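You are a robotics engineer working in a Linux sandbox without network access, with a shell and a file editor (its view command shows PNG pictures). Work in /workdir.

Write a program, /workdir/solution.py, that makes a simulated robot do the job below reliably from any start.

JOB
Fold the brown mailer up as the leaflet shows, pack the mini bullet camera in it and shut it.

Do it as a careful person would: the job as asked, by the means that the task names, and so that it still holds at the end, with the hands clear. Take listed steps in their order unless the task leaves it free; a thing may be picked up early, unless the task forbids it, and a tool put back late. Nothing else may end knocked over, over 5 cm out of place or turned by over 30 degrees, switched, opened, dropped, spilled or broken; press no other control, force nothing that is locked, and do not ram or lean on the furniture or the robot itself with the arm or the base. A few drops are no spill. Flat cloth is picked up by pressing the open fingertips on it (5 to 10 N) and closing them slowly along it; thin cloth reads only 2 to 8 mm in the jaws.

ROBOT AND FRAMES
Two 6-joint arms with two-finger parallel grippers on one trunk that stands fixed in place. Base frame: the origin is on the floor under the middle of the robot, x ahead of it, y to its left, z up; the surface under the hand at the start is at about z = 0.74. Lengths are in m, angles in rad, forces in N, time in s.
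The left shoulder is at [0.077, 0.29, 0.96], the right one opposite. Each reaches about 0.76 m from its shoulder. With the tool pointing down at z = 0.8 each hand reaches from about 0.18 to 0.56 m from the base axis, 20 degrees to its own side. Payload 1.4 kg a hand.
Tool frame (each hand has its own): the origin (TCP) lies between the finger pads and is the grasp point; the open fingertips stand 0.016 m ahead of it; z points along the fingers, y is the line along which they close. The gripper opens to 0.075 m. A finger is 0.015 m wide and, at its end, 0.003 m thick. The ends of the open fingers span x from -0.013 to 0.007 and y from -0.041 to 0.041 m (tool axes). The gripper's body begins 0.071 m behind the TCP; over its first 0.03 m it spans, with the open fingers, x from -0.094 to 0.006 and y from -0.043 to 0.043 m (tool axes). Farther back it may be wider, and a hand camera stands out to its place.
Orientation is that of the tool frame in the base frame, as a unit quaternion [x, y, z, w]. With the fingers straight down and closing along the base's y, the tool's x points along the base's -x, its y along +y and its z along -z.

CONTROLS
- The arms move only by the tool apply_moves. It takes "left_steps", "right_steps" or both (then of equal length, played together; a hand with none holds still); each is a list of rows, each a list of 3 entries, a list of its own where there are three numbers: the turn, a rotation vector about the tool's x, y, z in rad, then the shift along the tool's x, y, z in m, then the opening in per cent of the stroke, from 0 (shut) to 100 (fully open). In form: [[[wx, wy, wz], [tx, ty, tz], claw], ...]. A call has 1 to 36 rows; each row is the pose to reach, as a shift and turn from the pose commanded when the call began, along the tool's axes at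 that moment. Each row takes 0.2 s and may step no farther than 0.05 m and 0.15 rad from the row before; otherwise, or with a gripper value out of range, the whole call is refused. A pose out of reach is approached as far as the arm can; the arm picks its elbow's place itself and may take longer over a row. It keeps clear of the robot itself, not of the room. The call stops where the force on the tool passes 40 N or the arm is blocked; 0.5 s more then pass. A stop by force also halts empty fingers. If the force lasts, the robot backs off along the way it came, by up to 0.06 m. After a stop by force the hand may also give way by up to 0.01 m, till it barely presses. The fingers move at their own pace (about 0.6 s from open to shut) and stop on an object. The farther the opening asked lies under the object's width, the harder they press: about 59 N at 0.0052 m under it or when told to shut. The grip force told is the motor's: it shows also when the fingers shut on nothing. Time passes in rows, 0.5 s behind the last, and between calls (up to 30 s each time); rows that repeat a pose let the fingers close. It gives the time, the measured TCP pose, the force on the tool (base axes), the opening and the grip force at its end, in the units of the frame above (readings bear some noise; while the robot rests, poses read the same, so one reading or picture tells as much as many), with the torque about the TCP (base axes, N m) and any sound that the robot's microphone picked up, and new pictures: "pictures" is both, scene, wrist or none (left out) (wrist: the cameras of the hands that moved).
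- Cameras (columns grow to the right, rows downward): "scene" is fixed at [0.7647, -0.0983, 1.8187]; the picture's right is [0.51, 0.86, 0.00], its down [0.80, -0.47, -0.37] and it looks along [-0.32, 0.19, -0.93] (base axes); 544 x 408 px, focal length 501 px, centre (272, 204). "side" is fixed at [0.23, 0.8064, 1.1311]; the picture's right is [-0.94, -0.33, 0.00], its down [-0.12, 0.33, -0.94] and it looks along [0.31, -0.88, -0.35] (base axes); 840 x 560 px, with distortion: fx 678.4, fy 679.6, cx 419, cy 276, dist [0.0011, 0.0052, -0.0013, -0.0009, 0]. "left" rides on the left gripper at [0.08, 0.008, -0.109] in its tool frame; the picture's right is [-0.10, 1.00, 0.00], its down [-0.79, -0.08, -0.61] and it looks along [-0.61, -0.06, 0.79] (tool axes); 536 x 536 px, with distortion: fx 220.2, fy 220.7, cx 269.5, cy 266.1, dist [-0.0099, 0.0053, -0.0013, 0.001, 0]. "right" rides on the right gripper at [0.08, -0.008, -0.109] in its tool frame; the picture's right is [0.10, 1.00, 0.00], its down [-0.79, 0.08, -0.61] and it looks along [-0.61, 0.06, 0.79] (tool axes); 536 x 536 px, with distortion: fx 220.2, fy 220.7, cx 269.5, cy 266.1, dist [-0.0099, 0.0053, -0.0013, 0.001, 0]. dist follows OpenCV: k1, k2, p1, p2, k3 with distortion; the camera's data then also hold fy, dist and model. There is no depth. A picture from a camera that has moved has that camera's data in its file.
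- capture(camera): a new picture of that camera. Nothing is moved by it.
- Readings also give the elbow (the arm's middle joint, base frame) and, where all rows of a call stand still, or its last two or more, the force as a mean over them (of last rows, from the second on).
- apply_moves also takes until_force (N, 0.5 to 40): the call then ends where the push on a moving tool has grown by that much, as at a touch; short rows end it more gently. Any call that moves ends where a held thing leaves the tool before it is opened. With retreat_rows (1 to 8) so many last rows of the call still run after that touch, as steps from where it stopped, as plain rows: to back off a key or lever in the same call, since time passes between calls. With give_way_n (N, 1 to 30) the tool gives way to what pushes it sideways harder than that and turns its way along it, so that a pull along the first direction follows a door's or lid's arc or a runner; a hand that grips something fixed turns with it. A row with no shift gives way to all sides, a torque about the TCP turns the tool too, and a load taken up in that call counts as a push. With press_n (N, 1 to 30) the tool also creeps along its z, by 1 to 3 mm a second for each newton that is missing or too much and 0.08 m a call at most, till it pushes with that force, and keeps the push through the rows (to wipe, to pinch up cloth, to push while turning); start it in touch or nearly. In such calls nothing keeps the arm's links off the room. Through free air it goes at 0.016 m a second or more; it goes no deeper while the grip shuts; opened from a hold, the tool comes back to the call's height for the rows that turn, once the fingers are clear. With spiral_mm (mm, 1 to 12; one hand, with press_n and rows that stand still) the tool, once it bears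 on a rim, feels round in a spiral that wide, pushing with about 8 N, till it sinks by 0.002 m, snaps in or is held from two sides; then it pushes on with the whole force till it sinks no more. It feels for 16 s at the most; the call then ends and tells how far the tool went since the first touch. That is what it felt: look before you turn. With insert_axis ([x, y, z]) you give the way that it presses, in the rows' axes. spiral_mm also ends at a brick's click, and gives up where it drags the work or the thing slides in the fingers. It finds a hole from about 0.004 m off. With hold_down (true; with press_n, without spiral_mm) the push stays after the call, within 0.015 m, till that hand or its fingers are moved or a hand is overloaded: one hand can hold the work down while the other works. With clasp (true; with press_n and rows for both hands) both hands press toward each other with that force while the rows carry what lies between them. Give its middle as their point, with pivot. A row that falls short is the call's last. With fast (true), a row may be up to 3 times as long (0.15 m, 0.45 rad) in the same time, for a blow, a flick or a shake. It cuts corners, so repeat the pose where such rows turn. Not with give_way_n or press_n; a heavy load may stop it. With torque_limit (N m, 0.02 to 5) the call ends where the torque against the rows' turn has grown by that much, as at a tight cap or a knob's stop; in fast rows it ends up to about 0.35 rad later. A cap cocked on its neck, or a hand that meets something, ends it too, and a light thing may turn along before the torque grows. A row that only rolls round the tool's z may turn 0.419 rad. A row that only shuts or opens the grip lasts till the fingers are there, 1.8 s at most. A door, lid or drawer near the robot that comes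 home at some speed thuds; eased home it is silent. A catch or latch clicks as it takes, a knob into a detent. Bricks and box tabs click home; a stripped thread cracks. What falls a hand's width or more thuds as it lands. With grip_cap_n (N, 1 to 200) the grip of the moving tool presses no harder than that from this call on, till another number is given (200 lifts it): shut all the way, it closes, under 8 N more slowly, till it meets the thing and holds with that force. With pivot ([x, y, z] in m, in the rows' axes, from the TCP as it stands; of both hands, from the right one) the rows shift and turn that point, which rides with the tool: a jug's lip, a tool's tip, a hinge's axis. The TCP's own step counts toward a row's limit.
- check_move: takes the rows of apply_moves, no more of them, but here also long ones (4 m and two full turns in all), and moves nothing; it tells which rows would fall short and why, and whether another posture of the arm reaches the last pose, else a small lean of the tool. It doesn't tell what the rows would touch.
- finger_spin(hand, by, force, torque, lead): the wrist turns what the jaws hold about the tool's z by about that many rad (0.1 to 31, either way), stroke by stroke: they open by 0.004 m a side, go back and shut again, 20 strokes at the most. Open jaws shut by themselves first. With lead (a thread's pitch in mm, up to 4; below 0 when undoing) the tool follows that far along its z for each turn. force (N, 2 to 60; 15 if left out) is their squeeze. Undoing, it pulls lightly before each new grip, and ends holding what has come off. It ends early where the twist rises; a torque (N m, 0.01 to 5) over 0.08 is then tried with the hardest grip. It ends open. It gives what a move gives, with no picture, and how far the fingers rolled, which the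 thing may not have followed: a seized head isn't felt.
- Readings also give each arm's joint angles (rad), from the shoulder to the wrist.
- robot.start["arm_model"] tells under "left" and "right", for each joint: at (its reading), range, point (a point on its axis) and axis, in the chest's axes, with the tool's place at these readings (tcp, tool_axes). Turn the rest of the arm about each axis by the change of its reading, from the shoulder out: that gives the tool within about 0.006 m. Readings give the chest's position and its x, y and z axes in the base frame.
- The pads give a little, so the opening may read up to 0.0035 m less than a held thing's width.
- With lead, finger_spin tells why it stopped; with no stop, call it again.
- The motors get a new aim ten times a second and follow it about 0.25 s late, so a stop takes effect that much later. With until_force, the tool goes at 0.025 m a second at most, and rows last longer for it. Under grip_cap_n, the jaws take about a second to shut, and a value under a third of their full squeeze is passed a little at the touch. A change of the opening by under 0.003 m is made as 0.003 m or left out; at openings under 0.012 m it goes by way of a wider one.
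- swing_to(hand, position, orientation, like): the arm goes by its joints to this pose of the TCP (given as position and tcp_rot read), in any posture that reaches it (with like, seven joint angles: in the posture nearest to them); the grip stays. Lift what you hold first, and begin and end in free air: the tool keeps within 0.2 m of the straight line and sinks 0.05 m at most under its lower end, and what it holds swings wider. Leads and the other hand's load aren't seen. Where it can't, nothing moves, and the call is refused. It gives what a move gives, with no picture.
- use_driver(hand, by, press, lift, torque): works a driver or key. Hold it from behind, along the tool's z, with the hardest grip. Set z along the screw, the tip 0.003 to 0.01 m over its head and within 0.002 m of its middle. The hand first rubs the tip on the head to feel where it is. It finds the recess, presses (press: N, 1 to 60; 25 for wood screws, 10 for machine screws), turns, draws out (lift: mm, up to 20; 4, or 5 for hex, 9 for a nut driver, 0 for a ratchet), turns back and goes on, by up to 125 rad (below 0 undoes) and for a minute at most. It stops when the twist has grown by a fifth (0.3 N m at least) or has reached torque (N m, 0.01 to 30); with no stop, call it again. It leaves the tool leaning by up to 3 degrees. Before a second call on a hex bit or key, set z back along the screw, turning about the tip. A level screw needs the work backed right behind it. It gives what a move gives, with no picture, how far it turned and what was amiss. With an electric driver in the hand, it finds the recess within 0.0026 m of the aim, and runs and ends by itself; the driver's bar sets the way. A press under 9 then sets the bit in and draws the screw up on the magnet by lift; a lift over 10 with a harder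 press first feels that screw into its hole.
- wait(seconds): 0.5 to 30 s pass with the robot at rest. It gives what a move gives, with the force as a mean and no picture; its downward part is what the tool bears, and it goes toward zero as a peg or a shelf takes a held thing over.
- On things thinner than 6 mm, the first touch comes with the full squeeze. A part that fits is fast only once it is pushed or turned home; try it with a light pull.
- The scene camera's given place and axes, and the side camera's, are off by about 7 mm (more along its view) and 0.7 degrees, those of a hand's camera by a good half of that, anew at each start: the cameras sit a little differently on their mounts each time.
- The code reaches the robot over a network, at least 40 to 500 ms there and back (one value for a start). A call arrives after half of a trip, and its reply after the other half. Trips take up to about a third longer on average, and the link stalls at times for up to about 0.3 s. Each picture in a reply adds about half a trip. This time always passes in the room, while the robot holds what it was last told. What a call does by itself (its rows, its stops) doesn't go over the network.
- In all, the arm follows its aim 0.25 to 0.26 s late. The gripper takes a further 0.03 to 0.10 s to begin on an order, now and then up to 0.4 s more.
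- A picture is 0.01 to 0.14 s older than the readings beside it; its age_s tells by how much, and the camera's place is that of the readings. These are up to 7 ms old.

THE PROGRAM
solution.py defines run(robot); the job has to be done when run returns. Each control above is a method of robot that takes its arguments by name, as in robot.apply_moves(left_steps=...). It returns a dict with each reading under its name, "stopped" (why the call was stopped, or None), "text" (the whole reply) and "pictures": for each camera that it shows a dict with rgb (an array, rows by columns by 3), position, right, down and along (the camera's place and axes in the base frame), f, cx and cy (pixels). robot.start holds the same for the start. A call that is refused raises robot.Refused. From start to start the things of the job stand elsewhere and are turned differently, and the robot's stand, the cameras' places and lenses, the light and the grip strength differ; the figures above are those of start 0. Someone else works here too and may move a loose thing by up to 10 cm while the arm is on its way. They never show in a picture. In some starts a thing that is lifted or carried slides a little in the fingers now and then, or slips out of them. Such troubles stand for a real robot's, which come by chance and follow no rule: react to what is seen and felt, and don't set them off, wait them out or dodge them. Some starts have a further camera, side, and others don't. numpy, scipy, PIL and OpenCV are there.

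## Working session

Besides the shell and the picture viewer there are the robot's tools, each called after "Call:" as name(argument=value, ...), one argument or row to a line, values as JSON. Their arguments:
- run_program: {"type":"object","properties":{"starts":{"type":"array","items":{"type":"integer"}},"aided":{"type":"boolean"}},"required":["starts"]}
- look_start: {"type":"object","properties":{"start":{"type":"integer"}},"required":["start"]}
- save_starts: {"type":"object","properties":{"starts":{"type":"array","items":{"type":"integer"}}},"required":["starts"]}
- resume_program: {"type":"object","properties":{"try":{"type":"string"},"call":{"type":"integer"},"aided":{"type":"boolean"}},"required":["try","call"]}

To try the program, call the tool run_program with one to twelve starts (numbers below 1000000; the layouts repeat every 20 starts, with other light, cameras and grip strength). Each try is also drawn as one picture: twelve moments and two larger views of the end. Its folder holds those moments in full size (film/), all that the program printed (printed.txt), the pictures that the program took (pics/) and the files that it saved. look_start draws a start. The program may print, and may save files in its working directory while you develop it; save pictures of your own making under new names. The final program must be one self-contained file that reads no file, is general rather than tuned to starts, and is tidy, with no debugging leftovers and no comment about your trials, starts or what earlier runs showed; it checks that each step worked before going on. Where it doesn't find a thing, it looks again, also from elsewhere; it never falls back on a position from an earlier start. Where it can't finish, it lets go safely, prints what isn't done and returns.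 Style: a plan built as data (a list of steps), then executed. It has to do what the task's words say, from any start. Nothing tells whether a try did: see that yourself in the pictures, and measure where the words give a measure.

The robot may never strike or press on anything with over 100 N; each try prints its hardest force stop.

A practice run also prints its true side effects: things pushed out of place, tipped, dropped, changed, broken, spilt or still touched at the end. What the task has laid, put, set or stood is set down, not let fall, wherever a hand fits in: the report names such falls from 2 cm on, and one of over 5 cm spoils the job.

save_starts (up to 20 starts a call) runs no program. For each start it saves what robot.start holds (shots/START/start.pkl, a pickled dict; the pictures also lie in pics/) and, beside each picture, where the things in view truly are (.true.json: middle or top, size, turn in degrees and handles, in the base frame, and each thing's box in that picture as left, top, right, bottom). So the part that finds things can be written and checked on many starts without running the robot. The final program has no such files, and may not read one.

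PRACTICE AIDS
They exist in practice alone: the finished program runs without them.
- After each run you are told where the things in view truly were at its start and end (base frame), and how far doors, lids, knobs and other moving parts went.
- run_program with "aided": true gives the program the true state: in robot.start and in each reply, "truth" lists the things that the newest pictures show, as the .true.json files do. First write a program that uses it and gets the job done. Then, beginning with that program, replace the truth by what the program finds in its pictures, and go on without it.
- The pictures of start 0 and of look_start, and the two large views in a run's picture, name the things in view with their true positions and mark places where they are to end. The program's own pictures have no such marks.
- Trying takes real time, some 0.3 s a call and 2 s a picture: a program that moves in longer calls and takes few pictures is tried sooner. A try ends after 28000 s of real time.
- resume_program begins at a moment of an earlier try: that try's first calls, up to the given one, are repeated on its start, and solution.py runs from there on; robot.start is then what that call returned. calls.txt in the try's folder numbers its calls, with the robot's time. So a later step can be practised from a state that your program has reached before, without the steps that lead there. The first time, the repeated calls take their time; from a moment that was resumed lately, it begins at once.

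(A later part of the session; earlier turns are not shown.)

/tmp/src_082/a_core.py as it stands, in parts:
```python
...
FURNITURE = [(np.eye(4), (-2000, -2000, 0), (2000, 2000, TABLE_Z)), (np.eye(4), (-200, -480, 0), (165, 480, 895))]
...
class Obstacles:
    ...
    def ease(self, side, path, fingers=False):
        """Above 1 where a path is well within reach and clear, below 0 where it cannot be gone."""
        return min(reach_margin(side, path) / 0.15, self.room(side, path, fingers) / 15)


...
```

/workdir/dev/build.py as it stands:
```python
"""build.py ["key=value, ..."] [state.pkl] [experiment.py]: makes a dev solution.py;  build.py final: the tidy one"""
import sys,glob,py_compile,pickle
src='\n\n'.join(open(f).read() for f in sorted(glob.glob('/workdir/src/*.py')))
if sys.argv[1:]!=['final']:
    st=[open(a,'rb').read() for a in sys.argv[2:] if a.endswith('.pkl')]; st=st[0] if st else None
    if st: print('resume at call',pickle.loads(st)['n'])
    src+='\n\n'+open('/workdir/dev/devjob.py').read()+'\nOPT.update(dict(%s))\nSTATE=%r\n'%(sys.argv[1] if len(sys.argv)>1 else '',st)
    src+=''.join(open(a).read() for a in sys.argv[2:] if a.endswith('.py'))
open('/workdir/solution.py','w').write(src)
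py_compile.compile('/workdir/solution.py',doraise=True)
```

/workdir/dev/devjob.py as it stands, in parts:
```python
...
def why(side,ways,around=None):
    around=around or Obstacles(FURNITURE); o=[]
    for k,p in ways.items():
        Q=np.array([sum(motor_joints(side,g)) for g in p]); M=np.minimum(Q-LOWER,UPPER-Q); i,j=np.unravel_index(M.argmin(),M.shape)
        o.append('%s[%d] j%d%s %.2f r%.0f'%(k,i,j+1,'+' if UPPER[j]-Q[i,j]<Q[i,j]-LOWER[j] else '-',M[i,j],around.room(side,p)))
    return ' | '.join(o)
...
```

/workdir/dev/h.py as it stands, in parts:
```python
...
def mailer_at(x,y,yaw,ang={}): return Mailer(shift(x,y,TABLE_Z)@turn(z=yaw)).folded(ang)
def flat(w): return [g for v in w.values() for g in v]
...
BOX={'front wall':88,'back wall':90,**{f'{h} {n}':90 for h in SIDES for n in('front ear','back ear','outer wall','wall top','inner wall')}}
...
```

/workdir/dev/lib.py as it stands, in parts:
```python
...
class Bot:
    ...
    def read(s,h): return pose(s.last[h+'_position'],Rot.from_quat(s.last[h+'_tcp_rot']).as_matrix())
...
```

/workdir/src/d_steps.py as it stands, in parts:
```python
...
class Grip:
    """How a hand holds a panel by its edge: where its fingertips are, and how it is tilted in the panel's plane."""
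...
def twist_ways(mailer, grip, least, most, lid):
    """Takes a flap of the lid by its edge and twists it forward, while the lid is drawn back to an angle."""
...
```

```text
truly, at the start (base frame, m): brown mailer middle [0.379, 0.108, 0.741], turned -125.0 degrees; mini bullet camera middle [0.467, -0.154, 0.761], turned -105.0 degrees; brown mailer inside top [0.383, 0.106, 0.743], turned -125.0 degrees; brown mailer left front ear middle [0.379, 0.248, 0.741], turned to -0.0 degrees (shut 90.0, open 0.0); brown mailer front wall middle [0.312, 0.156, 0.741], turned to 0.0 degrees (shut 90.0, open 0.0); brown mailer left outer wall middle [0.45, 0.208, 0.741], turned to -0.0 degrees (shut 90.0, open 0.0); brown mailer left wall top middle [0.469, 0.234, 0.741], turned to 0.0 degrees (shut 90.0, open 0.0); brown mailer left inner wall middle [0.488, 0.26, 0.741], turned to 0.0 degrees (shut 90.0, open 0.0); brown mailer right front ear middle [0.247, 0.063, 0.741], turned to -0.0 degrees (shut 90.0, open 0.0); brown mailer left back ear middle [0.512, 0.153, 0.741], turned to 0.0 degrees (shut 90.0, open 0.0); brown mailer back wall middle [0.447, 0.06, 0.741], turned to -0.0 degrees (shut 90.0, open 0.0); brown mailer right outer wall middle [0.308, 0.009, 0.741], turned to -0.0 degrees (shut 90.0, open 0.0); brown mailer right wall top middle [0.289, -0.018, 0.741], turned to 0.0 degrees (shut 90.0, open 0.0); brown mailer right back ear middle [0.38, -0.032, 0.741], turned to 0.0 degrees (shut 90.0, open 0.0); brown mailer left lid wing middle [0.574, 0.096, 0.741], turned to 0.0 degrees (shut 90.0, open 0.0); brown mailer right inner wall middle [0.271, -0.044, 0.741], turned to 0.0 degrees (shut 90.0, open 0.0)
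truly, at the end (base frame, m): brown mailer left wall top middle [0.437, 0.095, 0.8], turned to 82.6 degrees (shut 90.0, open 0.0); brown mailer left outer wall middle [0.437, 0.098, 0.771], turned to 89.6 degrees (shut 90.0, open 0.0); brown mailer right wall top middle [0.434, -0.086, 0.799], turned to 93.8 degrees (shut 90.0, open 0.0); brown mailer left inner wall middle [0.437, 0.091, 0.772], turned to 96.6 degrees (shut 90.0, open 0.0); brown mailer left lid wing middle [0.437, 0.087, 0.776], turned to 89.0 degrees (shut 90.0, open 0.0); brown mailer right outer wall middle [0.434, -0.089, 0.771], turned to 89.6 degrees (shut 90.0, open 0.0); brown mailer right inner wall middle [0.434, -0.082, 0.771], turned to 86.4 degrees (shut 90.0, open 0.0); brown mailer right lid wing middle [0.435, -0.078, 0.776], turned to 87.9 degrees (shut 90.0, open 0.0); brown mailer lid middle [0.436, 0.004, 0.797], turned to 91.3 degrees (shut 90.0, open 0.0); brown mailer front wall middle [0.381, 0.005, 0.77], turned to 89.2 degrees (shut 90.0, open 0.0); brown mailer tuck flap middle [0.384, 0.005, 0.769], turned to 88.6 degrees (shut 90.0, open 0.0); brown mailer back wall middle [0.489, 0.004, 0.771], turned to 91.2 degrees (shut 90.0, open 0.0); mailer leaflet middle [0.751, 0.103, 0.873], turned -88.0 degrees
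truly, parts that move: brown mailer left front ear turns from 90 (shut) to 0 (open) degrees: -0 at the start, -46.3 to 153 on the way, 89.5 at the end; brown mailer front wall turns from 90 (shut) to 0 (open) degrees: 0 at the start, 0 to 151.6 on the way, 89.2 at the end; brown mailer left outer wall turns from 90 (shut) to 0 (open) degrees: -0 at the start, -1.6 to 90.3 on the way, 89.6 at the end; brown mailer left wall top turns from 90 (shut) to 0 (open) degrees: 0 at the start, 0 to 92.8 on the way, 82.6 at the end; brown mailer left inner wall turns from 90 (shut) to 0 (open) degrees: 0 at the start, 0 to 110.5 on the way, 96.6 at the end; brown mailer right front ear turns from 90 (shut) to 0 (open) degrees: -0 at the start, -46.3 to 158.1 on the way, 89.5 at the end; brown mailer left back ear turns from 90 (shut) to 0 (open) degrees: 0 at the start, -0.9 to 152.5 on the way, 89.5 at the end; brown mailer back wall turns from 90 (shut) to 0 (open) degrees: -0 at the start, -0 to 129.5 on the way, 91.2 at the end
set the bullet camera aside: the bullet camera is not between the fingers

start 116: the program ran to its end; ended at 940 s after 668 calls; force stops 0; side effects: none; picture: runs/095_start116/film.png
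truly, at the start (base frame, m): brown mailer middle [0.341, 0.141, 0.741], turned -102.0 degrees; mini bullet camera middle [0.511, -0.097, 0.761], turned -53.0 degrees; brown mailer inside top [0.345, 0.14, 0.743], turned -102.0 degrees; brown mailer left outer wall middle [0.367, 0.261, 0.741], turned to -0.0 degrees (shut 90.0, open 0.0); brown mailer left front ear middle [0.285, 0.27, 0.741], turned to -0.0 degrees (shut 90.0, open 0.0); brown mailer left wall top middle [0.374, 0.292, 0.741], turned to 0.0 degrees (shut 90.0, open 0.0); brown mailer front wall middle [0.26, 0.159, 0.741], turned to 0.0 degrees (shut 90.0, open 0.0); brown mailer left inner wall middle [0.381, 0.323, 0.741], turned to 0.0 degrees (shut 90.0, open 0.0); brown mailer left back ear middle [0.445, 0.235, 0.741], turned to 0.0 degrees (shut 90.0, open 0.0); brown mailer back wall middle [0.422, 0.123, 0.741], turned to -0.0 degrees (shut 90.0, open 0.0); brown mailer left lid wing middle [0.524, 0.206, 0.741], turned to 0.0 degrees (shut 90.0, open 0.0); brown mailer right front ear middle [0.236, 0.048, 0.741], turned to -0.0 degrees (shut 90.0, open 0.0); brown mailer right outer wall middle [0.314, 0.022, 0.741], turned to -0.0 degrees (shut 90.0, open 0.0); brown mailer lid middle [0.501, 0.106, 0.741], turned to -0.0 degrees (shut 90.0, open 0.0); brown mailer right back ear middle [0.396, 0.013, 0.741], turned to 0.0 degrees (shut 90.0, open 0.0); brown mailer right wall top middle [0.307, -0.01, 0.741], turned to 0.0 degrees (shut 90.0, open 0.0)
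truly, at the end (base frame, m): brown mailer left wall top middle [0.42, 0.103, 0.8], turned to 82.9 degrees (shut 90.0, open 0.0); brown mailer left outer wall middle [0.42, 0.106, 0.771], turned to 89.6 degrees (shut 90.0, open 0.0); brown mailer left inner wall middle [0.42, 0.099, 0.772], turned to 96.3 degrees (shut 90.0, open 0.0); brown mailer left lid wing middle [0.42, 0.095, 0.776], turned to 89.9 degrees (shut 90.0, open 0.0); brown mailer right wall top middle [0.412, -0.077, 0.799], turned to 93.8 degrees (shut 90.0, open 0.0); brown mailer right outer wall middle [0.412, -0.08, 0.771], turned to 89.5 degrees (shut 90.0, open 0.0); brown mailer right inner wall middle [0.412, -0.073, 0.771], turned to 85.8 degrees (shut 90.0, open 0.0); brown mailer right lid wing middle [0.413, -0.069, 0.776], turned to 88.7 degrees (shut 90.0, open 0.0); brown mailer lid middle [0.417, 0.013, 0.797], turned to 91.0 degrees (shut 90.0, open 0.0); brown mailer front wall middle [0.362, 0.015, 0.77], turned to 89.2 degrees (shut 90.0, open 0.0); brown mailer back wall middle [0.47, 0.011, 0.771], turned to 91.2 degrees (shut 90.0, open 0.0); mailer leaflet middle [0.785, 0.211, 0.873], turned -105.0 degrees
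truly, parts that move: brown mailer left outer wall turns from 90 (shut) to 0 (open) degrees: -0 at the start, -3 to 90.3 on the way, 89.6 at the end; brown mailer left front ear turns from 90 (shut) to 0 (open) degrees: -0 at the start, -28.3 to 155.3 on the way, 89.5 at the end; brown mailer left wall top turns from 90 (shut) to 0 (open) degrees: 0 at the start, 0 to 97.4 on the way, 82.9 at the end; brown mailer front wall turns from 90 (shut) to 0 (open) degrees: 0 at the start, 0 to 147.2 on the way, 89.2 at the end; brown mailer left inner wall turns from 90 (shut) to 0 (open) degrees: 0 at the start, 0 to 109.5 on the way, 96.3 at the end; brown mailer left back ear turns from 90 (shut) to 0 (open) degrees: 0 at the start, 0 to 153.4 on the way, 89.5 at the end; brown mailer back wall turns from 90 (shut) to 0 (open) degrees: -0 at the start, -0.2 to 130 on the way, 91.2 at the end; brown mailer left lid wing turns from 90 (shut) to 0 (open) degrees: 0 at the start, -14.2 to 162.6 on the way, 89.9 at the end

start 117: the program ran to its end; ended at 1028 s after 706 calls; force stops 0; side effects: none; picture: runs/095_start117/film.png
truly, at the start (base frame, m): brown mailer middle [0.399, 0.14, 0.741], turned -55.0 degrees; mini bullet camera middle [0.576, -0.187, 0.761], turned -74.0 degrees; brown mailer inside top [0.402, 0.142, 0.743], turned -55.0 degrees; brown mailer left outer wall middle [0.327, 0.24, 0.741], turned to -0.0 degrees (shut 90.0, open 0.0); brown mailer left wall top middle [0.309, 0.266, 0.741], turned to 0.0 degrees (shut 90.0, open 0.0); brown mailer left front ear middle [0.266, 0.185, 0.741], turned to -0.0 degrees (shut 90.0, open 0.0); brown mailer left back ear middle [0.399, 0.28, 0.741], turned to 0.0 degrees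 (shut 90.0, open 0.0); brown mailer front wall middle [0.331, 0.092, 0.741], turned to 0.0 degrees (shut 90.0, open 0.0); brown mailer left inner wall middle [0.29, 0.292, 0.741], turned to 0.0 degrees (shut 90.0, open 0.0); brown mailer back wall middle [0.466, 0.188, 0.741], turned to -0.0 degrees (shut 90.0, open 0.0); brown mailer left lid wing middle [0.473, 0.32, 0.741], turned to 0.0 degrees (shut 90.0, open 0.0); brown mailer lid middle [0.533, 0.236, 0.741], turned to -0.0 degrees (shut 90.0, open 0.0); brown mailer right outer wall middle [0.47, 0.04, 0.741], turned to -0.0 degrees (shut 90.0, open 0.0); brown mailer right front ear middle [0.398, 0.0, 0.741], turned to -0.0 degrees (shut 90.0, open 0.0); brown mailer right back ear middle [0.531, 0.095, 0.741], turned to 0.0 degrees (shut 90.0, open 0.0); brown mailer right wall top middle [0.488, 0.014, 0.741], turned to 0.0 degrees (shut 90.0, open 0.0)
truly, at the end (base frame, m): brown mailer left wall top middle [0.423, 0.102, 0.8], turned to 85.3 degrees (shut 90.0, open 0.0); brown mailer left outer wall middle [0.423, 0.105, 0.771], turned to 89.5 degrees (shut 90.0, open 0.0); brown mailer left inner wall middle [0.423, 0.098, 0.772], turned to 94.0 degrees (shut 90.0, open 0.0); brown mailer left lid wing middle [0.424, 0.094, 0.776], turned to 89.0 degrees (shut 90.0, open 0.0); brown mailer right wall top middle [0.417, -0.078, 0.799], turned to 92.7 degrees (shut 90.0, open 0.0); brown mailer right outer wall middle [0.417, -0.082, 0.771], turned to 89.5 degrees (shut 90.0, open 0.0); brown mailer right inner wall middle [0.417, -0.074, 0.771], turned to 86.6 degrees (shut 90.0, open 0.0); brown mailer right lid wing middle [0.418, -0.07, 0.776], turned to 88.9 degrees (shut 90.0, open 0.0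); brown mailer lid middle [0.42, 0.012, 0.797], turned to 91.2 degrees (shut 90.0, open 0.0); brown mailer front wall middle [0.366, 0.014, 0.77], turned to 89.2 degrees (shut 90.0, open 0.0); brown mailer back wall middle [0.474, 0.01, 0.771], turned to 91.2 degrees (shut 90.0, open 0.0)
truly, parts that move: brown mailer left outer wall turns from 90 (shut) to 0 (open) degrees: -0 at the start, -1.2 to 90.3 on the way, 89.5 at the end; brown mailer left wall top turns from 90 (shut) to 0 (open) degrees: 0 at the start, 0 to 97.9 on the way, 85.3 at the end; brown mailer left front ear turns from 90 (shut) to 0 (open) degrees: -0 at the start, -54.1 to 155.6 on the way, 89.5 at the end; brown mailer left back ear turns from 90 (shut) to 0 (open) degrees: 0 at the start, 0 to 155.5 on the way, 89.5 at the end; brown mailer front wall turns from 90 (shut) to 0 (open) degrees: 0 at the start, 0 to 153.7 on the way, 89.2 at the end; brown mailer left inner wall turns from 90 (shut) to 0 (open) degrees: 0 at the start, 0 to 102.5 on the way, 94 at the end; brown mailer back wall turns from 90 (shut) to 0 (open) degrees: -0 at the start, -0 to 129 on the way, 91.2 at the end; brown mailer left lid wing turns from 90 (shut) to 0 (open) degrees: 0 at the start, -15 to 162.1 on the way, 89 at the end

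start 118: the program ran to its end; ended at 826 s after 615 calls; force stops 1, the hardest at 40 N; side effects: none; picture: runs/095_start118/film.png
truly, at the start (base frame, m): brown mailer middle [0.321, 0.131, 0.741], turned -60.0 degrees; mini bullet camera middle [0.376, -0.156, 0.761], turned -177.0 degrees; brown mailer inside top [0.324, 0.133, 0.743], turned -60.0 degrees; brown mailer left back ear middle [0.335, 0.27, 0.741], turned to 0.0 degrees (shut 90.0, open 0.0); brown mailer back wall middle [0.393, 0.172, 0.741], turned to -0.0 degrees (shut 90.0, open 0.0); brown mailer left outer wall middle [0.26, 0.237, 0.741], turned to -0.0 degrees (shut 90.0, open 0.0); brown mailer left wall top middle [0.244, 0.265, 0.741], turned to 0.0 degrees (shut 90.0, open 0.0); brown mailer left lid wing middle [0.413, 0.302, 0.741], turned to 0.0 degrees (shut 90.0, open 0.0); brown mailer lid middle [0.464, 0.212, 0.741], turned to -0.0 degrees (shut 90.0, open 0.0); brown mailer left inner wall middle [0.228, 0.293, 0.741], turned to 0.0 degrees (shut 90.0, open 0.0); brown mailer left front ear middle [0.194, 0.189, 0.741], turned to -0.0 degrees (shut 90.0, open 0.0); brown mailer front wall middle [0.249, 0.09, 0.741], turned to 0.0 degrees (shut 90.0, open 0.0); brown mailer right back ear middle [0.448, 0.073, 0.741], turned to 0.0 degrees (shut 90.0, open 0.0); brown mailer right outer wall middle [0.382, 0.024, 0.741], turned to -0.0 degrees (shut 90.0, open 0.0); brown mailer tuck flap middle [0.531, 0.251, 0.741], turned to -0.0 degrees (shut 90.0, open 0.0); brown mailer right lid wing middle [0.515, 0.123, 0.741], turned to 0.0 degrees (shut 90.0, open 0.0)
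truly, at the end (base frame, m): brown mailer middle [0.411, 0.014, 0.741], turned -90.0 degrees; brown mailer left wall top middle [0.411, 0.104, 0.8], turned to 84.0 degrees (shut 90.0, open 0.0); brown mailer left outer wall middle [0.411, 0.107, 0.771], turned to 89.5 degrees (shut 90.0, open 0.0); brown mailer left inner wall middle [0.411, 0.1, 0.772], turned to 95.3 degrees (shut 90.0, open 0.0); brown mailer left lid wing middle [0.412, 0.096, 0.776], turned to 89.0 degrees (shut 90.0, open 0.0); brown mailer right wall top middle [0.411, -0.077, 0.799], turned to 93.9 degrees (shut 90.0, open 0.0); brown mailer right outer wall middle [0.411, -0.08, 0.771], turned to 89.6 degrees (shut 90.0, open 0.0); brown mailer right inner wall middle [0.411, -0.073, 0.771], turned to 86.3 degrees (shut 90.0, open 0.0); brown mailer right lid wing middle [0.412, -0.069, 0.776], turned to 87.9 degrees (shut 90.0, open 0.0); brown mailer lid middle [0.412, 0.014, 0.797], turned to 91.3 degrees (shut 90.0, open 0.0); brown mailer front wall middle [0.357, 0.014, 0.77], turned to 89.2 degrees (shut 90.0, open 0.0); brown mailer back wall middle [0.465, 0.014, 0.771], turned to 91.2 degrees (shut 90.0, open 0.0); mailer leaflet middle [0.699, 0.072, 0.873], turned -93.0 degrees
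truly, parts that move: brown mailer left back ear turns from 90 (shut) to 0 (open) degrees: 0 at the start, 0 to 151.5 on the way, 89.5 at the end; brown mailer back wall turns from 90 (shut) to 0 (open) degrees: -0 at the start, -0 to 129.8 on the way, 91.2 at the end; brown mailer left outer wall turns from 90 (shut) to 0 (open) degrees: -0 at the start, -2.1 to 90.2 on the way, 89.5 at the end; brown mailer left wall top turns from 90 (shut) to 0 (open) degrees: 0 at the start, 0 to 97.6 on the way, 84 at the end; brown mailer left lid wing turns from 90 (shut) to 0 (open) degrees: 0 at the start, -13.7 to 161.9 on the way, 89 at the end; brown mailer lid turns from 90 (shut) to 0 (open) degrees: -0 at the start, -16.4 to 91.3 on the way, 91.3 at the end; brown mailer left inner wall turns from 90 (shut) to 0 (open) degrees: 0 at the start, 0 to 109.9 on the way, 95.3 at the end; brown mailer left front ear turns from 90 (shut) to 0 (open) degrees: -0 at the start, -42.6 to 154.9 on the way, 89.5 at the end

start 119: the program ran to its end; ended at 1178 s after 711 calls; force stops 0; side effects: none; picture: runs/095_start119/film.png
truly, at the start (base frame, m): brown mailer middle [0.349, 0.166, 0.741], turned -85.0 degrees; mini bullet camera middle [0.472, -0.114, 0.761], turned -95.0 degrees; brown mailer inside top [0.353, 0.166, 0.743], turned -85.0 degrees; brown mailer left outer wall middle [0.337, 0.287, 0.741], turned to -0.0 degrees (shut 90.0, open 0.0); brown mailer left front ear middle [0.257, 0.271, 0.741], turned to -0.0 degrees (shut 90.0, open 0.0); brown mailer left wall top middle [0.334, 0.32, 0.741], turned to 0.0 degrees (shut 90.0, open 0.0); brown mailer front wall middle [0.266, 0.158, 0.741], turned to 0.0 degrees (shut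 90.0, open 0.0); brown mailer left inner wall middle [0.331, 0.351, 0.741], turned to 0.0 degrees (shut 90.0, open 0.0); brown mailer left back ear middle [0.419, 0.286, 0.741], turned to 0.0 degrees (shut 90.0, open 0.0); brown mailer back wall middle [0.431, 0.173, 0.741], turned to -0.0 degrees (shut 90.0, open 0.0); brown mailer left lid wing middle [0.503, 0.284, 0.741], turned to 0.0 degrees (shut 90.0, open 0.0); brown mailer right front ear middle [0.278, 0.045, 0.741], turned to -0.0 degrees (shut 90.0, open 0.0); brown mailer right outer wall middle [0.36, 0.044, 0.741], turned to -0.0 degrees (shut 90.0, open 0.0); brown mailer lid middle [0.512, 0.181, 0.741], turned to -0.0 degrees (shut 90.0, open 0.0); brown mailer right back ear middle [0.441, 0.06, 0.741], turned to 0.0 degrees (shut 90.0, open 0.0); brown mailer right wall top middle [0.363, 0.011, 0.741], turned to 0.0 degrees (shut 90.0, open 0.0)
truly, at the end (base frame, m): brown mailer left wall top middle [0.437, 0.102, 0.8], turned to 85.6 degrees (shut 90.0, open 0.0); brown mailer left outer wall middle [0.437, 0.105, 0.771], turned to 89.5 degrees (shut 90.0, open 0.0); brown mailer left inner wall middle [0.436, 0.098, 0.772], turned to 93.7 degrees (shut 90.0, open 0.0); brown mailer left lid wing middle [0.437, 0.094, 0.776], turned to 88.9 degrees (shut 90.0, open 0.0); brown mailer right wall top middle [0.427, -0.078, 0.799], turned to 92.4 degrees (shut 90.0, open 0.0); brown mailer right outer wall middle [0.427, -0.081, 0.771], turned to 89.5 degrees (shut 90.0, open 0.0); brown mailer right inner wall middle [0.427, -0.074, 0.771], turned to 86.9 degrees (shut 90.0, open 0.0); brown mailer right lid wing middle [0.428, -0.07, 0.776], turned to 88.9 degrees (shut 90.0, open 0.0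); brown mailer lid middle [0.432, 0.012, 0.797], turned to 91.2 degrees (shut 90.0, open 0.0); brown mailer front wall middle [0.377, 0.015, 0.77], turned to 89.2 degrees (shut 90.0, open 0.0); brown mailer tuck flap middle [0.38, 0.015, 0.77], turned to 88.5 degrees (shut 90.0, open 0.0); brown mailer back wall middle [0.485, 0.009, 0.771], turned to 91.2 degrees (shut 90.0, open 0.0)
truly, parts that move: brown mailer left outer wall turns from 90 (shut) to 0 (open) degrees: -0 at the start, -2 to 90.3 on the way, 89.5 at the end; brown mailer left front ear turns from 90 (shut) to 0 (open) degrees: -0 at the start, -52.2 to 153.6 on the way, 89.5 at the end; brown mailer left wall top turns from 90 (shut) to 0 (open) degrees: 0 at the start, -0.1 to 94.5 on the way, 85.6 at the end; brown mailer front wall turns from 90 (shut) to 0 (open) degrees: 0 at the start, 0 to 153.1 on the way, 89.2 at the end; brown mailer left inner wall turns from 90 (shut) to 0 (open) degrees: 0 at the start, 0 to 101.5 on the way, 93.7 at the end; brown mailer left back ear turns from 90 (shut) to 0 (open) degrees: 0 at the start, 0 to 154.9 on the way, 89.5 at the end; brown mailer back wall turns from 90 (shut) to 0 (open) degrees: -0 at the start, -0.1 to 130.2 on the way, 91.2 at the end; brown mailer left lid wing turns from 90 (shut) to 0 (open) degrees: 0 at the start, -15.4 to 162.4 on the way, 88.9 at the end
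set the bullet camera aside: the bullet camera is not between the fingers
```

```bash
cd /workdir && cat > dev/t2.py <<'E'
exec(open('/workdir/dev/h.py').read())
g=Grip('left','tuck flap',28,40,-50)
for yaw in (-9,-2,5):
  for y in (-5,20,45):
    print(yaw,y,[round(float(Obstacles(FURNITURE).ease('left',flat(twist_ways(mailer_at(x,y,yaw,{**BOX,'back wall':89.5}),g,0,110,-30)))),1) for x in (400,415,425,435,450)])
print(why('left',twist_ways(mailer_at(440,15,3,BOX),g,0,110,-30)))
E
python3 dev/t2.py; cat dev/dry.py | head -40
```

```text
-9 -5 [2.1, 2.0, 1.7, 1.4, 0.8]
-9 20 [1.9, 1.5, 1.3, 0.9, 0.3]
-9 45 [1.4, 1.0, 0.8, 0.4, -0.2]
-2 -5 [1.1, 1.2, 1.3, 1.3, 1.4]
-2 20 [1.4, 1.7, 1.8, 1.9, 1.9]
-2 45 [1.4, 1.7, 1.9, 2.1, 1.9]
5 -5 [-0.0, 0.0, 0.1, 0.2, 0.2]
5 20 [0.6, 0.6, 0.7, 0.7, 0.8]
5 45 [0.7, 1.0, 1.2, 1.3, 1.3]
above[0] j6+ 0.27 r213 | reach[0] j6+ 0.14 r181 | shut[0] j6+ 0.14 r181 | bend[0] j6+ 0.14 r104 | ease[0] j6+ 0.27 r145 | open[0] j6+ 0.27 r145 | leave[0] j6+ 0.33 r163
"""dry.py [layouts]: runs the plan on a robot that just goes where it is told; reports reach and room."""
exec(open('/workdir/dev/h.py').read())
class Dry:
    class Refused(Exception): pass
    def __init__(s,st):
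        s.T={h:read_tool(st,h) for h in SIDES}; s.w={h:75. for h in SIDES}; s.start=s.reply(); s.start['pictures']={'scene':0}; s.rows=0; s.click=''
    def reply(s,text=''):
        r={'stopped':None,'text':text,'pictures':{}}
        for h in SIDES: r.update({h+'_position':s.T[h][:3,3]/1e3,h+'_tcp_rot':Rotation.from_matrix(s.T[h][:3,:3]).as_quat(),h+'_width':max(s.w[h],40)/1e3,h+'_grip_force':0,h+'_contact_force':np.zeros(3)})
        return r
    def apply_moves(s,grip_cap_n=None,**k):
        for key,rows in k.items():
            h=key.split('_')[0]; w,t,c=rows[-1]; s.T[h]=s.T[h]@rigid(np.multiply(t,1e3),turn(*np.degrees(w))[:3,:3]); s.w[h]=c*.75; s.rows+=len(rows)
        return s.reply()
    def swing_to(s,**k): return s.reply()
def dry(n):
    st=pickle.load(open(f'/workdir/shots/{n}/start.pkl','rb')); it=[t for t in json.load(open(f'/workdir/shots/{n}/pics/000_scene.true.json'))['things'] if 'camera' in t['name']][0]
    R=Dry(st); job=Job(R); E,A=job.eyes,job.arms; notes={}; cur=[0]; looks=[0]
    E.take=lambda names:[None]*len(names)
    def fb(*a): E.belief=E.belief.changed('mailer',LAY[n])
    def look(names,slid,bent,*a):
        looks[0]+=len(names)
        for k,v in bent[0].items(): E.belief=E.belief.changed(k,v)
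    E.find_blank,E.look=fb,look; E.item=lambda *a:job.item if job.item is not None else shift(*np.multiply(it['centre'][:2],1e3),TABLE_Z)@turn(z=it['yaw'])
    A.tool=lambda side:A.arm[side].aim.tool
    mv=A.move
    def move(side,path,*a,**k):
        m=reach_margin(side,path); o=OTHER[side]; r=Obstacles(FURNITURE,balls(o,A.arm[o].aim,True)).room(side,path); e=notes.setdefault(cur[0],[9,99]); e[0]=min(e[0],m); e[1]=min(e[1],r); mv(side,path,*a,**k)
    A.move=move
    def wrap(i,s):
        def act(j,h):
            if 'roll the' in s.goal: j.clicks[s.goal.split()[2]]=2
            s.act(j,h)
        def done(j): cur[0]=i; return s.done(j)
        return replace(s,act=act,done=done)
    t=time.time()
    try: left=execute(job,[wrap(i,s) for i,s in enumerate(PLAN)])
    except Trouble as e: left=PLAN[cur[0]:]; print('  ',e)
    return '%d %s rows %d pics %d %.0fs | '%(n,[s.goal for s in left][:1],R.rows,looks[0],time.time()-t)+' '.join('S%d:%.2f/%.0f'%(i,*e) for i,e in notes.items() if e[0]<.08 or e[1]<8)
import multiprocessing as mp
```

```bash
cd /workdir
python3 dev/build.py "last=19" && cat dev/brief.py
```

```text
"""brief.py run [first step] [last step]: dev.txt without the looks that show nothing new"""
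import sys,glob,re
a=int(sys.argv[2]) if len(sys.argv)>2 else 0; z=int(sys.argv[3]) if len(sys.argv)>3 else 99
for d in sorted(glob.glob('/workdir/runs/%s_start%s'%(*sys.argv[1].split('s'),'*')[:2])):
    print('==',d.split('/')[-1]); o=''; step=0; pose=None
    for l in open(d+'/dev.txt'):
        l=l.rstrip(); m=re.match(r'S(\d+) #(\d+)',l)
        if m:
            step=int(m[1])
            if a<=step<=z: o+='\nS%s#%s'%m.groups()
            continue
        if not a<=step<=z: continue
        m=re.match(r'  L(\d+) #(\d+) (\w+) q([\d.]+) (\d+)s \|(.*)@(\S+ \S+ \S+)( z\d+)? *(?:\| d (\S+ \S+ \S+))?(.*)',l)
        if m:
            p=[float(x) for x in m[7].split()]; moved=pose is None or max(abs(x-y) for x,y in zip(p,pose))>4
            extra=m[10].strip(); q=float(m[4])
            if m[6].strip() or moved or extra or q<.8 or m[8]:
                o+=' [L%s %s%s%s%s%s]'%(m[1],m[6].strip(),' @'+m[7] if moved else '',m[8] or '',' q%.2f'%q if q<.8 else '',' ERR '+extra if extra else '')
                if moved: pose=p
            continue
        if 'heard' in l: o+=' <%s>'%' '.join(re.findall('click|thud|crack',l)); continue
        if '   stop #' in l: o+=' <%s %s>'%(l.split(':')[0].strip(),'left-tool' if 'left the tool' in l else 'force' if 'force' in l else 'blocked'); continue
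        o+=' {%s}'%l.strip()[:110]
    print(o.strip())
```

Call:
run_program(
  starts=[111,113,101],
  aided=true,
)

```text
start 111: the program ran to its end; ended at 900 s after 552 calls; force stops 0; side effects: none; picture: runs/096_start111/film.png
truly, at the start (base frame, m): brown mailer middle [0.365, 0.201, 0.741], turned -80.0 degrees; mini bullet camera middle [0.477, -0.078, 0.761], turned -129.0 degrees; brown mailer inside top [0.369, 0.202, 0.743], turned -80.0 degrees; brown mailer front wall middle [0.283, 0.187, 0.741], turned to 0.0 degrees (shut 90.0, open 0.0); brown mailer left front ear middle [0.264, 0.299, 0.741], turned to -0.0 degrees (shut 90.0, open 0.0); brown mailer left outer wall middle [0.343, 0.322, 0.741], turned to -0.0 degrees (shut 90.0, open 0.0); brown mailer left wall top middle [0.337, 0.354, 0.741], turned to 0.0 degrees (shut 90.0, open 0.0); brown mailer back wall middle [0.447, 0.216, 0.741], turned to -0.0 degrees (shut 90.0, open 0.0); brown mailer left back ear middle [0.425, 0.328, 0.741], turned to 0.0 degrees (shut 90.0, open 0.0); brown mailer left inner wall middle [0.332, 0.385, 0.741], turned to 0.0 degrees (shut 90.0, open 0.0); brown mailer right front ear middle [0.305, 0.075, 0.741], turned to -0.0 degrees (shut 90.0, open 0.0); brown mailer right outer wall middle [0.387, 0.081, 0.741], turned to -0.0 degrees (shut 90.0, open 0.0); brown mailer right back ear middle [0.465, 0.104, 0.741], turned to 0.0 degrees (shut 90.0, open 0.0); brown mailer right wall top middle [0.392, 0.049, 0.741], turned to 0.0 degrees (shut 90.0, open 0.0); brown mailer lid middle [0.527, 0.231, 0.741], turned to -0.0 degrees (shut 90.0, open 0.0); brown mailer left lid wing middle [0.509, 0.332, 0.741], turned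 to 0.0 degrees (shut 90.0, open 0.0)
truly, at the end (base frame, m): brown mailer middle [0.429, 0.012, 0.741], turned -95.0 degrees; mini bullet camera middle [0.435, 0.01, 0.764], turned -11.0 degrees; brown mailer inside top [0.433, 0.011, 0.743], turned -95.0 degrees; brown mailer left lid wing middle [0.499, 0.109, 0.852], turned to -4.3 degrees (shut 90.0, open 0.0); brown mailer left wall top middle [0.437, 0.102, 0.8], turned to 86.6 degrees (shut 90.0, open 0.0); brown mailer left front ear middle [0.406, 0.104, 0.769], turned to 89.5 degrees (shut 90.0, open 0.0); brown mailer right lid wing middle [0.48, -0.096, 0.852], turned to 0.1 degrees (shut 90.0, open 0.0); brown mailer left outer wall middle [0.437, 0.105, 0.771], turned to 89.5 degrees (shut 90.0, open 0.0); brown mailer left inner wall middle [0.436, 0.098, 0.771], turned to 92.7 degrees (shut 90.0, open 0.0); brown mailer left back ear middle [0.467, 0.099, 0.77], turned to 89.5 degrees (shut 90.0, open 0.0); brown mailer right wall top middle [0.422, -0.078, 0.8], turned to 85.8 degrees (shut 90.0, open 0.0); brown mailer right outer wall middle [0.421, -0.081, 0.771], turned to 89.5 degrees (shut 90.0, open 0.0); brown mailer right inner wall middle [0.422, -0.074, 0.772], turned to 93.5 degrees (shut 90.0, open 0.0); brown mailer right back ear middle [0.452, -0.081, 0.77], turned to 89.5 degrees (shut 90.0, open 0.0); brown mailer tuck flap middle [0.474, 0.008, 0.92], turned to 54.0 degrees (shut 90.0, open 0.0); brown mailer front wall middle [0.375, 0.016, 0.77], turned to 89.2 degrees (shut 90.0, open 0.0)
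truly, parts that move: brown mailer front wall turns from 90 (shut) to 0 (open) degrees: 0 at the start, 0 to 147.5 on the way, 89.2 at the end; brown mailer left front ear turns from 90 (shut) to 0 (open) degrees: -0 at the start, -29.6 to 158.8 on the way, 89.5 at the end; brown mailer left outer wall turns from 90 (shut) to 0 (open) degrees: -0 at the start, -2.7 to 90.3 on the way, 89.5 at the end; brown mailer left wall top turns from 90 (shut) to 0 (open) degrees: 0 at the start, 0 to 97.7 on the way, 86.6 at the end; brown mailer back wall turns from 90 (shut) to 0 (open) degrees: -0 at the start, -0.2 to 130.2 on the way, 89 at the end; brown mailer left back ear turns from 90 (shut) to 0 (open) degrees: 0 at the start, 0 to 156.2 on the way, 89.5 at the end; brown mailer left inner wall turns from 90 (shut) to 0 (open) degrees: 0 at the start, 0 to 99.3 on the way, 92.7 at the end; brown mailer right front ear turns from 90 (shut) to 0 (open) degrees: -0 at the start, -29.6 to 156.1 on the way, 89.5 at the end
left []

start 113: the program ran to its end; ended at 661 s after 491 calls; force stops 0; side effects: none; picture: runs/096_start113/film.png
truly, at the start (base frame, m): brown mailer middle [0.249, 0.291, 0.741], turned -107.0 degrees; mini bullet camera middle [0.435, -0.058, 0.761], turned -66.0 degrees; brown mailer inside top [0.253, 0.29, 0.743], turned -107.0 degrees; brown mailer left outer wall middle [0.285, 0.408, 0.741], turned to -0.0 degrees (shut 90.0, open 0.0); brown mailer left wall top middle [0.295, 0.439, 0.741], turned to 0.0 degrees (shut 90.0, open 0.0); brown mailer left inner wall middle [0.304, 0.47, 0.741], turned to 0.0 degrees (shut 90.0, open 0.0); brown mailer left front ear middle [0.205, 0.424, 0.741], turned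 to -0.0 degrees (shut 90.0, open 0.0); brown mailer left back ear middle [0.361, 0.376, 0.741], turned to 0.0 degrees (shut 90.0, open 0.0); brown mailer front wall middle [0.17, 0.316, 0.741], turned to 0.0 degrees (shut 90.0, open 0.0); brown mailer back wall middle [0.329, 0.267, 0.741], turned to -0.0 degrees (shut 90.0, open 0.0); brown mailer left lid wing middle [0.437, 0.341, 0.741], turned to 0.0 degrees (shut 90.0, open 0.0); brown mailer lid middle [0.406, 0.243, 0.741], turned to -0.0 degrees (shut 90.0, open 0.0); brown mailer right outer wall middle [0.213, 0.174, 0.741], turned to -0.0 degrees (shut 90.0, open 0.0); brown mailer right front ear middle [0.137, 0.207, 0.741], turned to -0.0 degrees (shut 90.0, open 0.0); brown mailer right back ear middle [0.293, 0.159, 0.741], turned to 0.0 degrees (shut 90.0, open 0.0); brown mailer right wall top middle [0.203, 0.143, 0.741], turned to 0.0 degrees (shut 90.0, open 0.0)
truly, at the end (base frame, m): brown mailer middle [0.427, 0.035, 0.741], turned -91.0 degrees; mini bullet camera middle [0.429, 0.029, 0.764], turned -8.0 degrees; brown mailer inside top [0.431, 0.035, 0.743], turned -91.0 degrees; brown mailer left lid wing middle [0.487, 0.137, 0.852], turned to -1.1 degrees (shut 90.0, open 0.0); brown mailer left wall top middle [0.429, 0.126, 0.8], turned to 86.9 degrees (shut 90.0, open 0.0); brown mailer left front ear middle [0.398, 0.126, 0.769], turned to 89.5 degrees (shut 90.0, open 0.0); brown mailer left outer wall middle [0.429, 0.129, 0.771], turned to 89.5 degrees (shut 90.0, open 0.0); brown mailer left inner wall middle [0.429, 0.122, 0.771], turned to 92.4 degrees (shut 90.0, open 0.0); brown mailer right lid wing middle [0.482, -0.069, 0.852], turned to 0.1 degrees (shut 90.0, open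 0.0); brown mailer left back ear middle [0.46, 0.125, 0.769], turned to 89.5 degrees (shut 90.0, open 0.0); brown mailer right wall top middle [0.425, -0.055, 0.8], turned to 83.4 degrees (shut 90.0, open 0.0); brown mailer right outer wall middle [0.425, -0.058, 0.771], turned to 89.5 degrees (shut 90.0, open 0.0); brown mailer right inner wall middle [0.425, -0.051, 0.772], turned to 95.8 degrees (shut 90.0, open 0.0); brown mailer right back ear middle [0.456, -0.055, 0.769], turned to 89.5 degrees (shut 90.0, open 0.0); brown mailer tuck flap middle [0.468, 0.034, 0.921], turned to 51.9 degrees (shut 90.0, open 0.0); brown mailer lid middle [0.485, 0.034, 0.852], turned to -2.3 degrees (shut 90.0, open 0.0)
truly, parts that move: brown mailer left outer wall turns from 90 (shut) to 0 (open) degrees: -0 at the start, -1.4 to 90.4 on the way, 89.5 at the end; brown mailer left wall top turns from 90 (shut) to 0 (open) degrees: 0 at the start, 0 to 97.6 on the way, 86.9 at the end; brown mailer left inner wall turns from 90 (shut) to 0 (open) degrees: 0 at the start, 0 to 101.9 on the way, 92.4 at the end; brown mailer left front ear turns from 90 (shut) to 0 (open) degrees: -0 at the start, -33.1 to 151.5 on the way, 89.5 at the end; brown mailer left back ear turns from 90 (shut) to 0 (open) degrees: 0 at the start, 0 to 155.2 on the way, 89.5 at the end; brown mailer front wall turns from 90 (shut) to 0 (open) degrees: 0 at the start, 0 to 148.2 on the way, 89.4 at the end; brown mailer back wall turns from 90 (shut) to 0 (open) degrees: -0 at the start, -0 to 129.8 on the way, 89.1 at the end; brown mailer left lid wing turns from 90 (shut) to 0 (open) degrees: 0 at the start, -14.8 to 0.2 on the way, -1.1 at the end
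left []

start 101: the program ran to its end; ended at 831 s after 505 calls; force stops 0; side effects: none; picture: runs/096_start101/film.png
truly, at the start (base frame, m): brown mailer middle [0.338, 0.14, 0.741], turned -128.0 degrees; mini bullet camera middle [0.375, -0.235, 0.761], turned -69.0 degrees; brown mailer inside top [0.341, 0.138, 0.743], turned -128.0 degrees; brown mailer front wall middle [0.273, 0.191, 0.741], turned to 0.0 degrees (shut 90.0, open 0.0); brown mailer left outer wall middle [0.413, 0.237, 0.741], turned to -0.0 degrees (shut 90.0, open 0.0); brown mailer left front ear middle [0.343, 0.28, 0.741], turned to -0.0 degrees (shut 90.0, open 0.0); brown mailer left wall top middle [0.433, 0.263, 0.741], turned to 0.0 degrees (shut 90.0, open 0.0); brown mailer right lid wing middle [0.406, -0.042, 0.741], turned to 0.0 degrees (shut 90.0, open 0.0); brown mailer right back ear middle [0.333, 0.0, 0.741], turned to 0.0 degrees (shut 90.0, open 0.0); brown mailer back wall middle [0.404, 0.089, 0.741], turned to -0.0 degrees (shut 90.0, open 0.0); brown mailer left back ear middle [0.472, 0.18, 0.741], turned to 0.0 degrees (shut 90.0, open 0.0); brown mailer right inner wall middle [0.224, -0.007, 0.741], turned to 0.0 degrees (shut 90.0, open 0.0); brown mailer left inner wall middle [0.452, 0.288, 0.741], turned to 0.0 degrees (shut 90.0, open 0.0); brown mailer right wall top middle [0.243, 0.018, 0.741], turned to 0.0 degrees (shut 90.0, open 0.0); brown mailer right outer wall middle [0.263, 0.043, 0.741], turned to -0.0 degrees (shut 90.0, open 0.0); brown mailer right front ear middle [0.204, 0.1, 0.741], turned to -0.0 degrees (shut 90.0, open 0.0)
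truly, at the end (base frame, m): brown mailer middle [0.426, 0.023, 0.741], turned -94.0 degrees; mini bullet camera middle [0.435, 0.027, 0.764], turned -12.0 degrees; brown mailer inside top [0.43, 0.023, 0.743], turned -94.0 degrees; brown mailer left lid wing middle [0.493, 0.121, 0.852], turned to -0.8 degrees (shut 90.0, open 0.0); brown mailer left wall top middle [0.433, 0.113, 0.8], turned to 83.8 degrees (shut 90.0, open 0.0); brown mailer left front ear middle [0.402, 0.115, 0.769], turned to 89.5 degrees (shut 90.0, open 0.0); brown mailer left outer wall middle [0.433, 0.116, 0.771], turned to 89.5 degrees (shut 90.0, open 0.0); brown mailer left inner wall middle [0.433, 0.109, 0.772], turned to 95.5 degrees (shut 90.0, open 0.0); brown mailer right lid wing middle [0.477, -0.084, 0.852], turned to -0.4 degrees (shut 90.0, open 0.0); brown mailer left back ear middle [0.464, 0.11, 0.77], turned to 89.5 degrees (shut 90.0, open 0.0); brown mailer right wall top middle [0.42, -0.067, 0.8], turned to 84.3 degrees (shut 90.0, open 0.0); brown mailer right outer wall middle [0.419, -0.07, 0.771], turned to 89.5 degrees (shut 90.0, open 0.0); brown mailer right inner wall middle [0.42, -0.063, 0.772], turned to 95.0 degrees (shut 90.0, open 0.0); brown mailer right back ear middle [0.45, -0.069, 0.77], turned to 89.5 degrees (shut 90.0, open 0.0); brown mailer tuck flap middle [0.469, 0.02, 0.92], turned to 53.1 degrees (shut 90.0, open 0.0); brown mailer lid middle [0.485, 0.019, 0.852], turned to -2.7 degrees (shut 90.0, open 0.0)
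truly, parts that move: brown mailer front wall turns from 90 (shut) to 0 (open) degrees: 0 at the start, 0 to 146.7 on the way, 89.2 at the end; brown mailer left outer wall turns from 90 (shut) to 0 (open) degrees: -0 at the start, -2.1 to 90.4 on the way, 89.5 at the end; brown mailer left front ear turns from 90 (shut) to 0 (open) degrees: -0 at the start, -27.9 to 152.5 on the way, 89.5 at the end; brown mailer left wall top turns from 90 (shut) to 0 (open) degrees: 0 at the start, 0 to 93.8 on the way, 83.8 at the end; brown mailer right lid wing turns from 90 (shut) to 0 (open) degrees: 0 at the start, -0.4 to 0 on the way, -0.4 at the end; brown mailer right back ear turns from 90 (shut) to 0 (open) degrees: 0 at the start, -0.2 to 159.2 on the way, 89.5 at the end; brown mailer back wall turns from 90 (shut) to 0 (open) degrees: -0 at the start, -0 to 130.3 on the way, 89 at the end; brown mailer left back ear turns from 90 (shut) to 0 (open) degrees: 0 at the start, 0 to 153.7 on the way, 89.5 at the end
left []
```

```bash
cd /workdir && python3 dev/brief.py 096s111 5 12 | sed 's/ ERR[^]]*\]/]/g' | cut -c1-400; ls runs/095_start111/pics | grep png | sed 's/.png//' | awk -F_ '$1>60 && $1<330 {printf "%s%s ",$1,substr($2,1,2)}'; cat runs/095_start111/pics/006_left.json | head -c 700
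```

```text
== 096_start111
S5#113 [L13  @431 17 -2] [L14 fw=9 bw=62] <stop #160 blocked> [L18 fw=12 @448 8 -1] [L20 fw=17]
S6#183 [L24 fw=87 lfe=-13 rfe=-13]
S7#225
S8#225 [L28 fw=70 lfe=-9 rfe=-9]
S9#251 [L29 ] [L30 fw=87 lfe=60 @443 -7 8] [L32 bw=60 @434 10 -3] [L33 ] [L34 ] [L35 ] [L36 fw=76 lfe=85]
S10#311 [L37 ] [L38 bw=52 lbe=89]
S11#327 [L41 ] [L42 rfe=89]
S12#356 [L43 ] [L44 bw=56 rbe=89]
061le 074sc 075si 076le 077ri 079sc 080si 081le 090sc 091si 092le 093ri 095sc 096si 097le 103sc 104si 105ri 108sc 109si 110ri 127sc 128si 129le 130ri 133sc 134si 135le 147sc 148si 149le 150ri 153sc 154si 155le 166sc 167si 168le 169ri 171sc 172si 173le 184sc 185si 186le 187ri 192sc 193si 194ri 199sc 200si 201le 204sc 205si 206le 229sc 230si 231le 232ri 236sc 237si 238ri 243sc 244si 245le 247sc 248si 249le 254sc 255si 256le 257ri 259sc 260si 261le 269sc 270si 271le 272ri 274sc 275si 276le 284sc 285si 286le 287ri 293sc 294si 295le 301sc 302si 303ri 306sc 307si 308ri 316sc 317si 318le 319ri 321sc 322si 323ri cat: runs/095_start111/pics/006_left.json: No such file or directory
```

View /workdir/runs/095_start111/film.png

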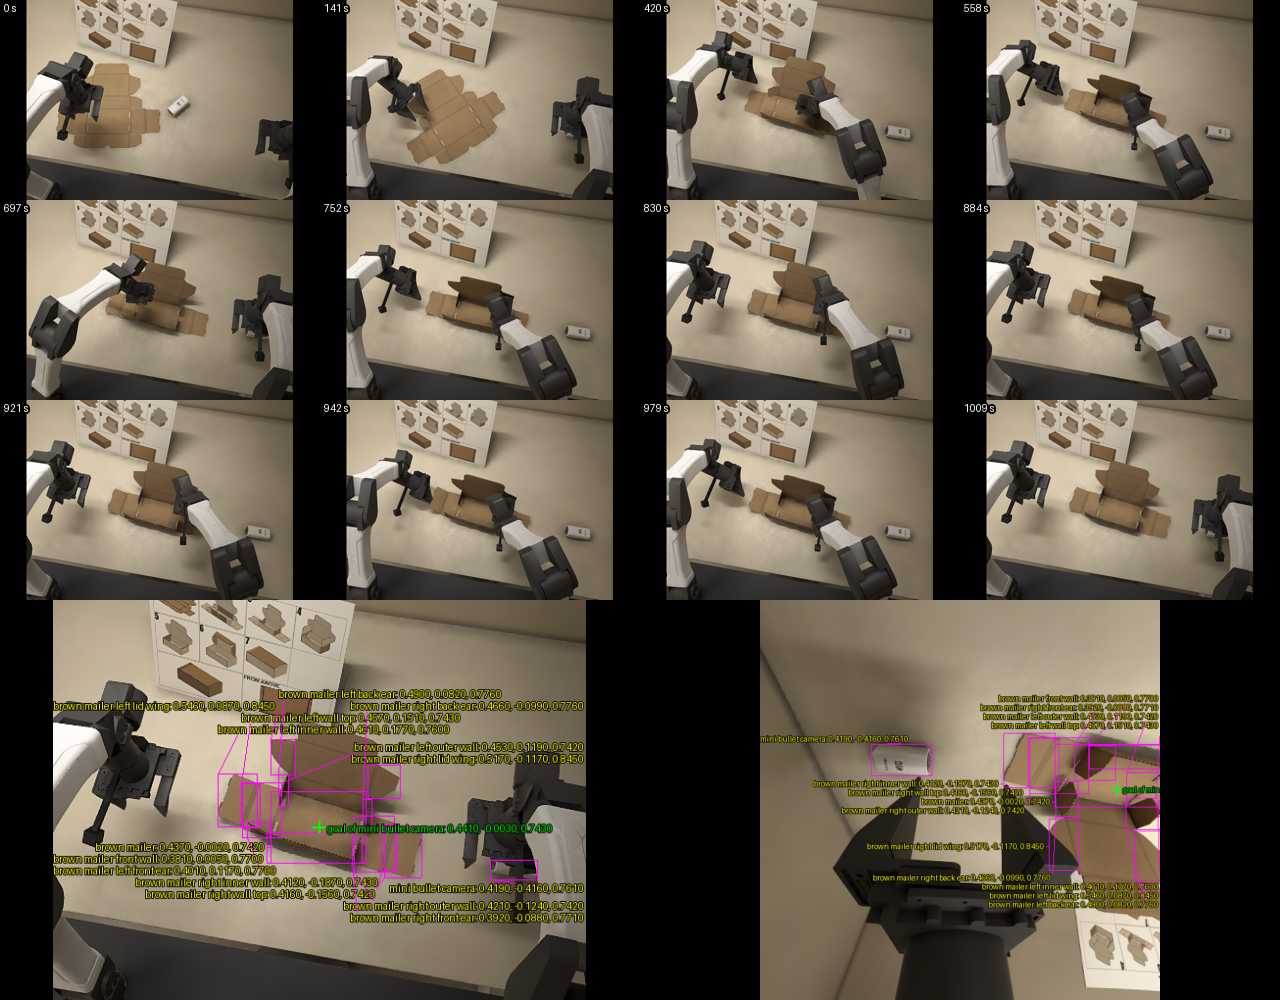

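```bash
cd /workdir && cat dev/mont.py; cat runs/095_start111/pics/256_left.json | tr -d ' \n' | head -c 900; python3 - <<'E'
import cv2,numpy as np,os
O=[]
for n in ('249_left','256_left','261_left','271_left','276_left','286_left','248_side','255_side','260_side','270_side','275_side','285_side','247_scene','254_scene','259_scene','269_scene','274_scene','284_scene'):
    im=cv2.imread('runs/095_start111/pics/%s.png'%n)
    if 'left' in n: im=im[:360,90:450]
    elif 'side' in n: im=im[90:450,200:560]
    else: im=im[100:320,130:350]
    im=cv2.resize(im,(255,255),interpolation=cv2.INTER_AREA); im=(255*(im/255.)**.75).astype('u1'); cv2.putText(im,n,(3,14),0,.5,(0,255,255)); O.append(im)
cv2.imwrite('dev/m.png',np.vstack([np.hstack(O[i:i+6]) for i in range(0,len(O),6)]))
E
```

```text
import sys
from PIL import Image, ImageDraw
def mont(files,out,cols=3,scale=1.0,gamma=0.8):
    ims=[]
    for f in files:
        im=Image.open(f).convert('RGB').point(lambda v:255*(v/255)**gamma)
        if scale!=1: im=im.resize((int(im.width*scale),int(im.height*scale)),Image.LANCZOS)
        ImageDraw.Draw(im).text((4,4),f.split('/')[-1],fill=(255,255,0)); ims.append(im)
    w=max(i.width for i in ims);h=max(i.height for i in ims)
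    cols=min(cols,len(ims))
    W=Image.new('RGB',(w*cols,h*((len(ims)+cols-1)//cols)))
    for i,im in enumerate(ims): W.paste(im,((i%cols)*w,(i//cols)*h))
    W.save(out)
if __name__=='__main__': mont(sys.argv[3:],'/workdir/dev/m.png',int(sys.argv[1]),float(sys.argv[2]))
{"position":[0.3918,0.1728,0.921],"right":[0.9476,-0.1922,0.2551],"down":[-0.3165,-0.4578,0.8308],"along":[-0.0429,-0.8681,-0.4946],"f":220.2,"cx":269.5,"cy":266.1,"fy":220.7,"dist":[-0.0099,0.0053,-0.0013,0.001,0],"model":"radial","age_s":0.034}
```

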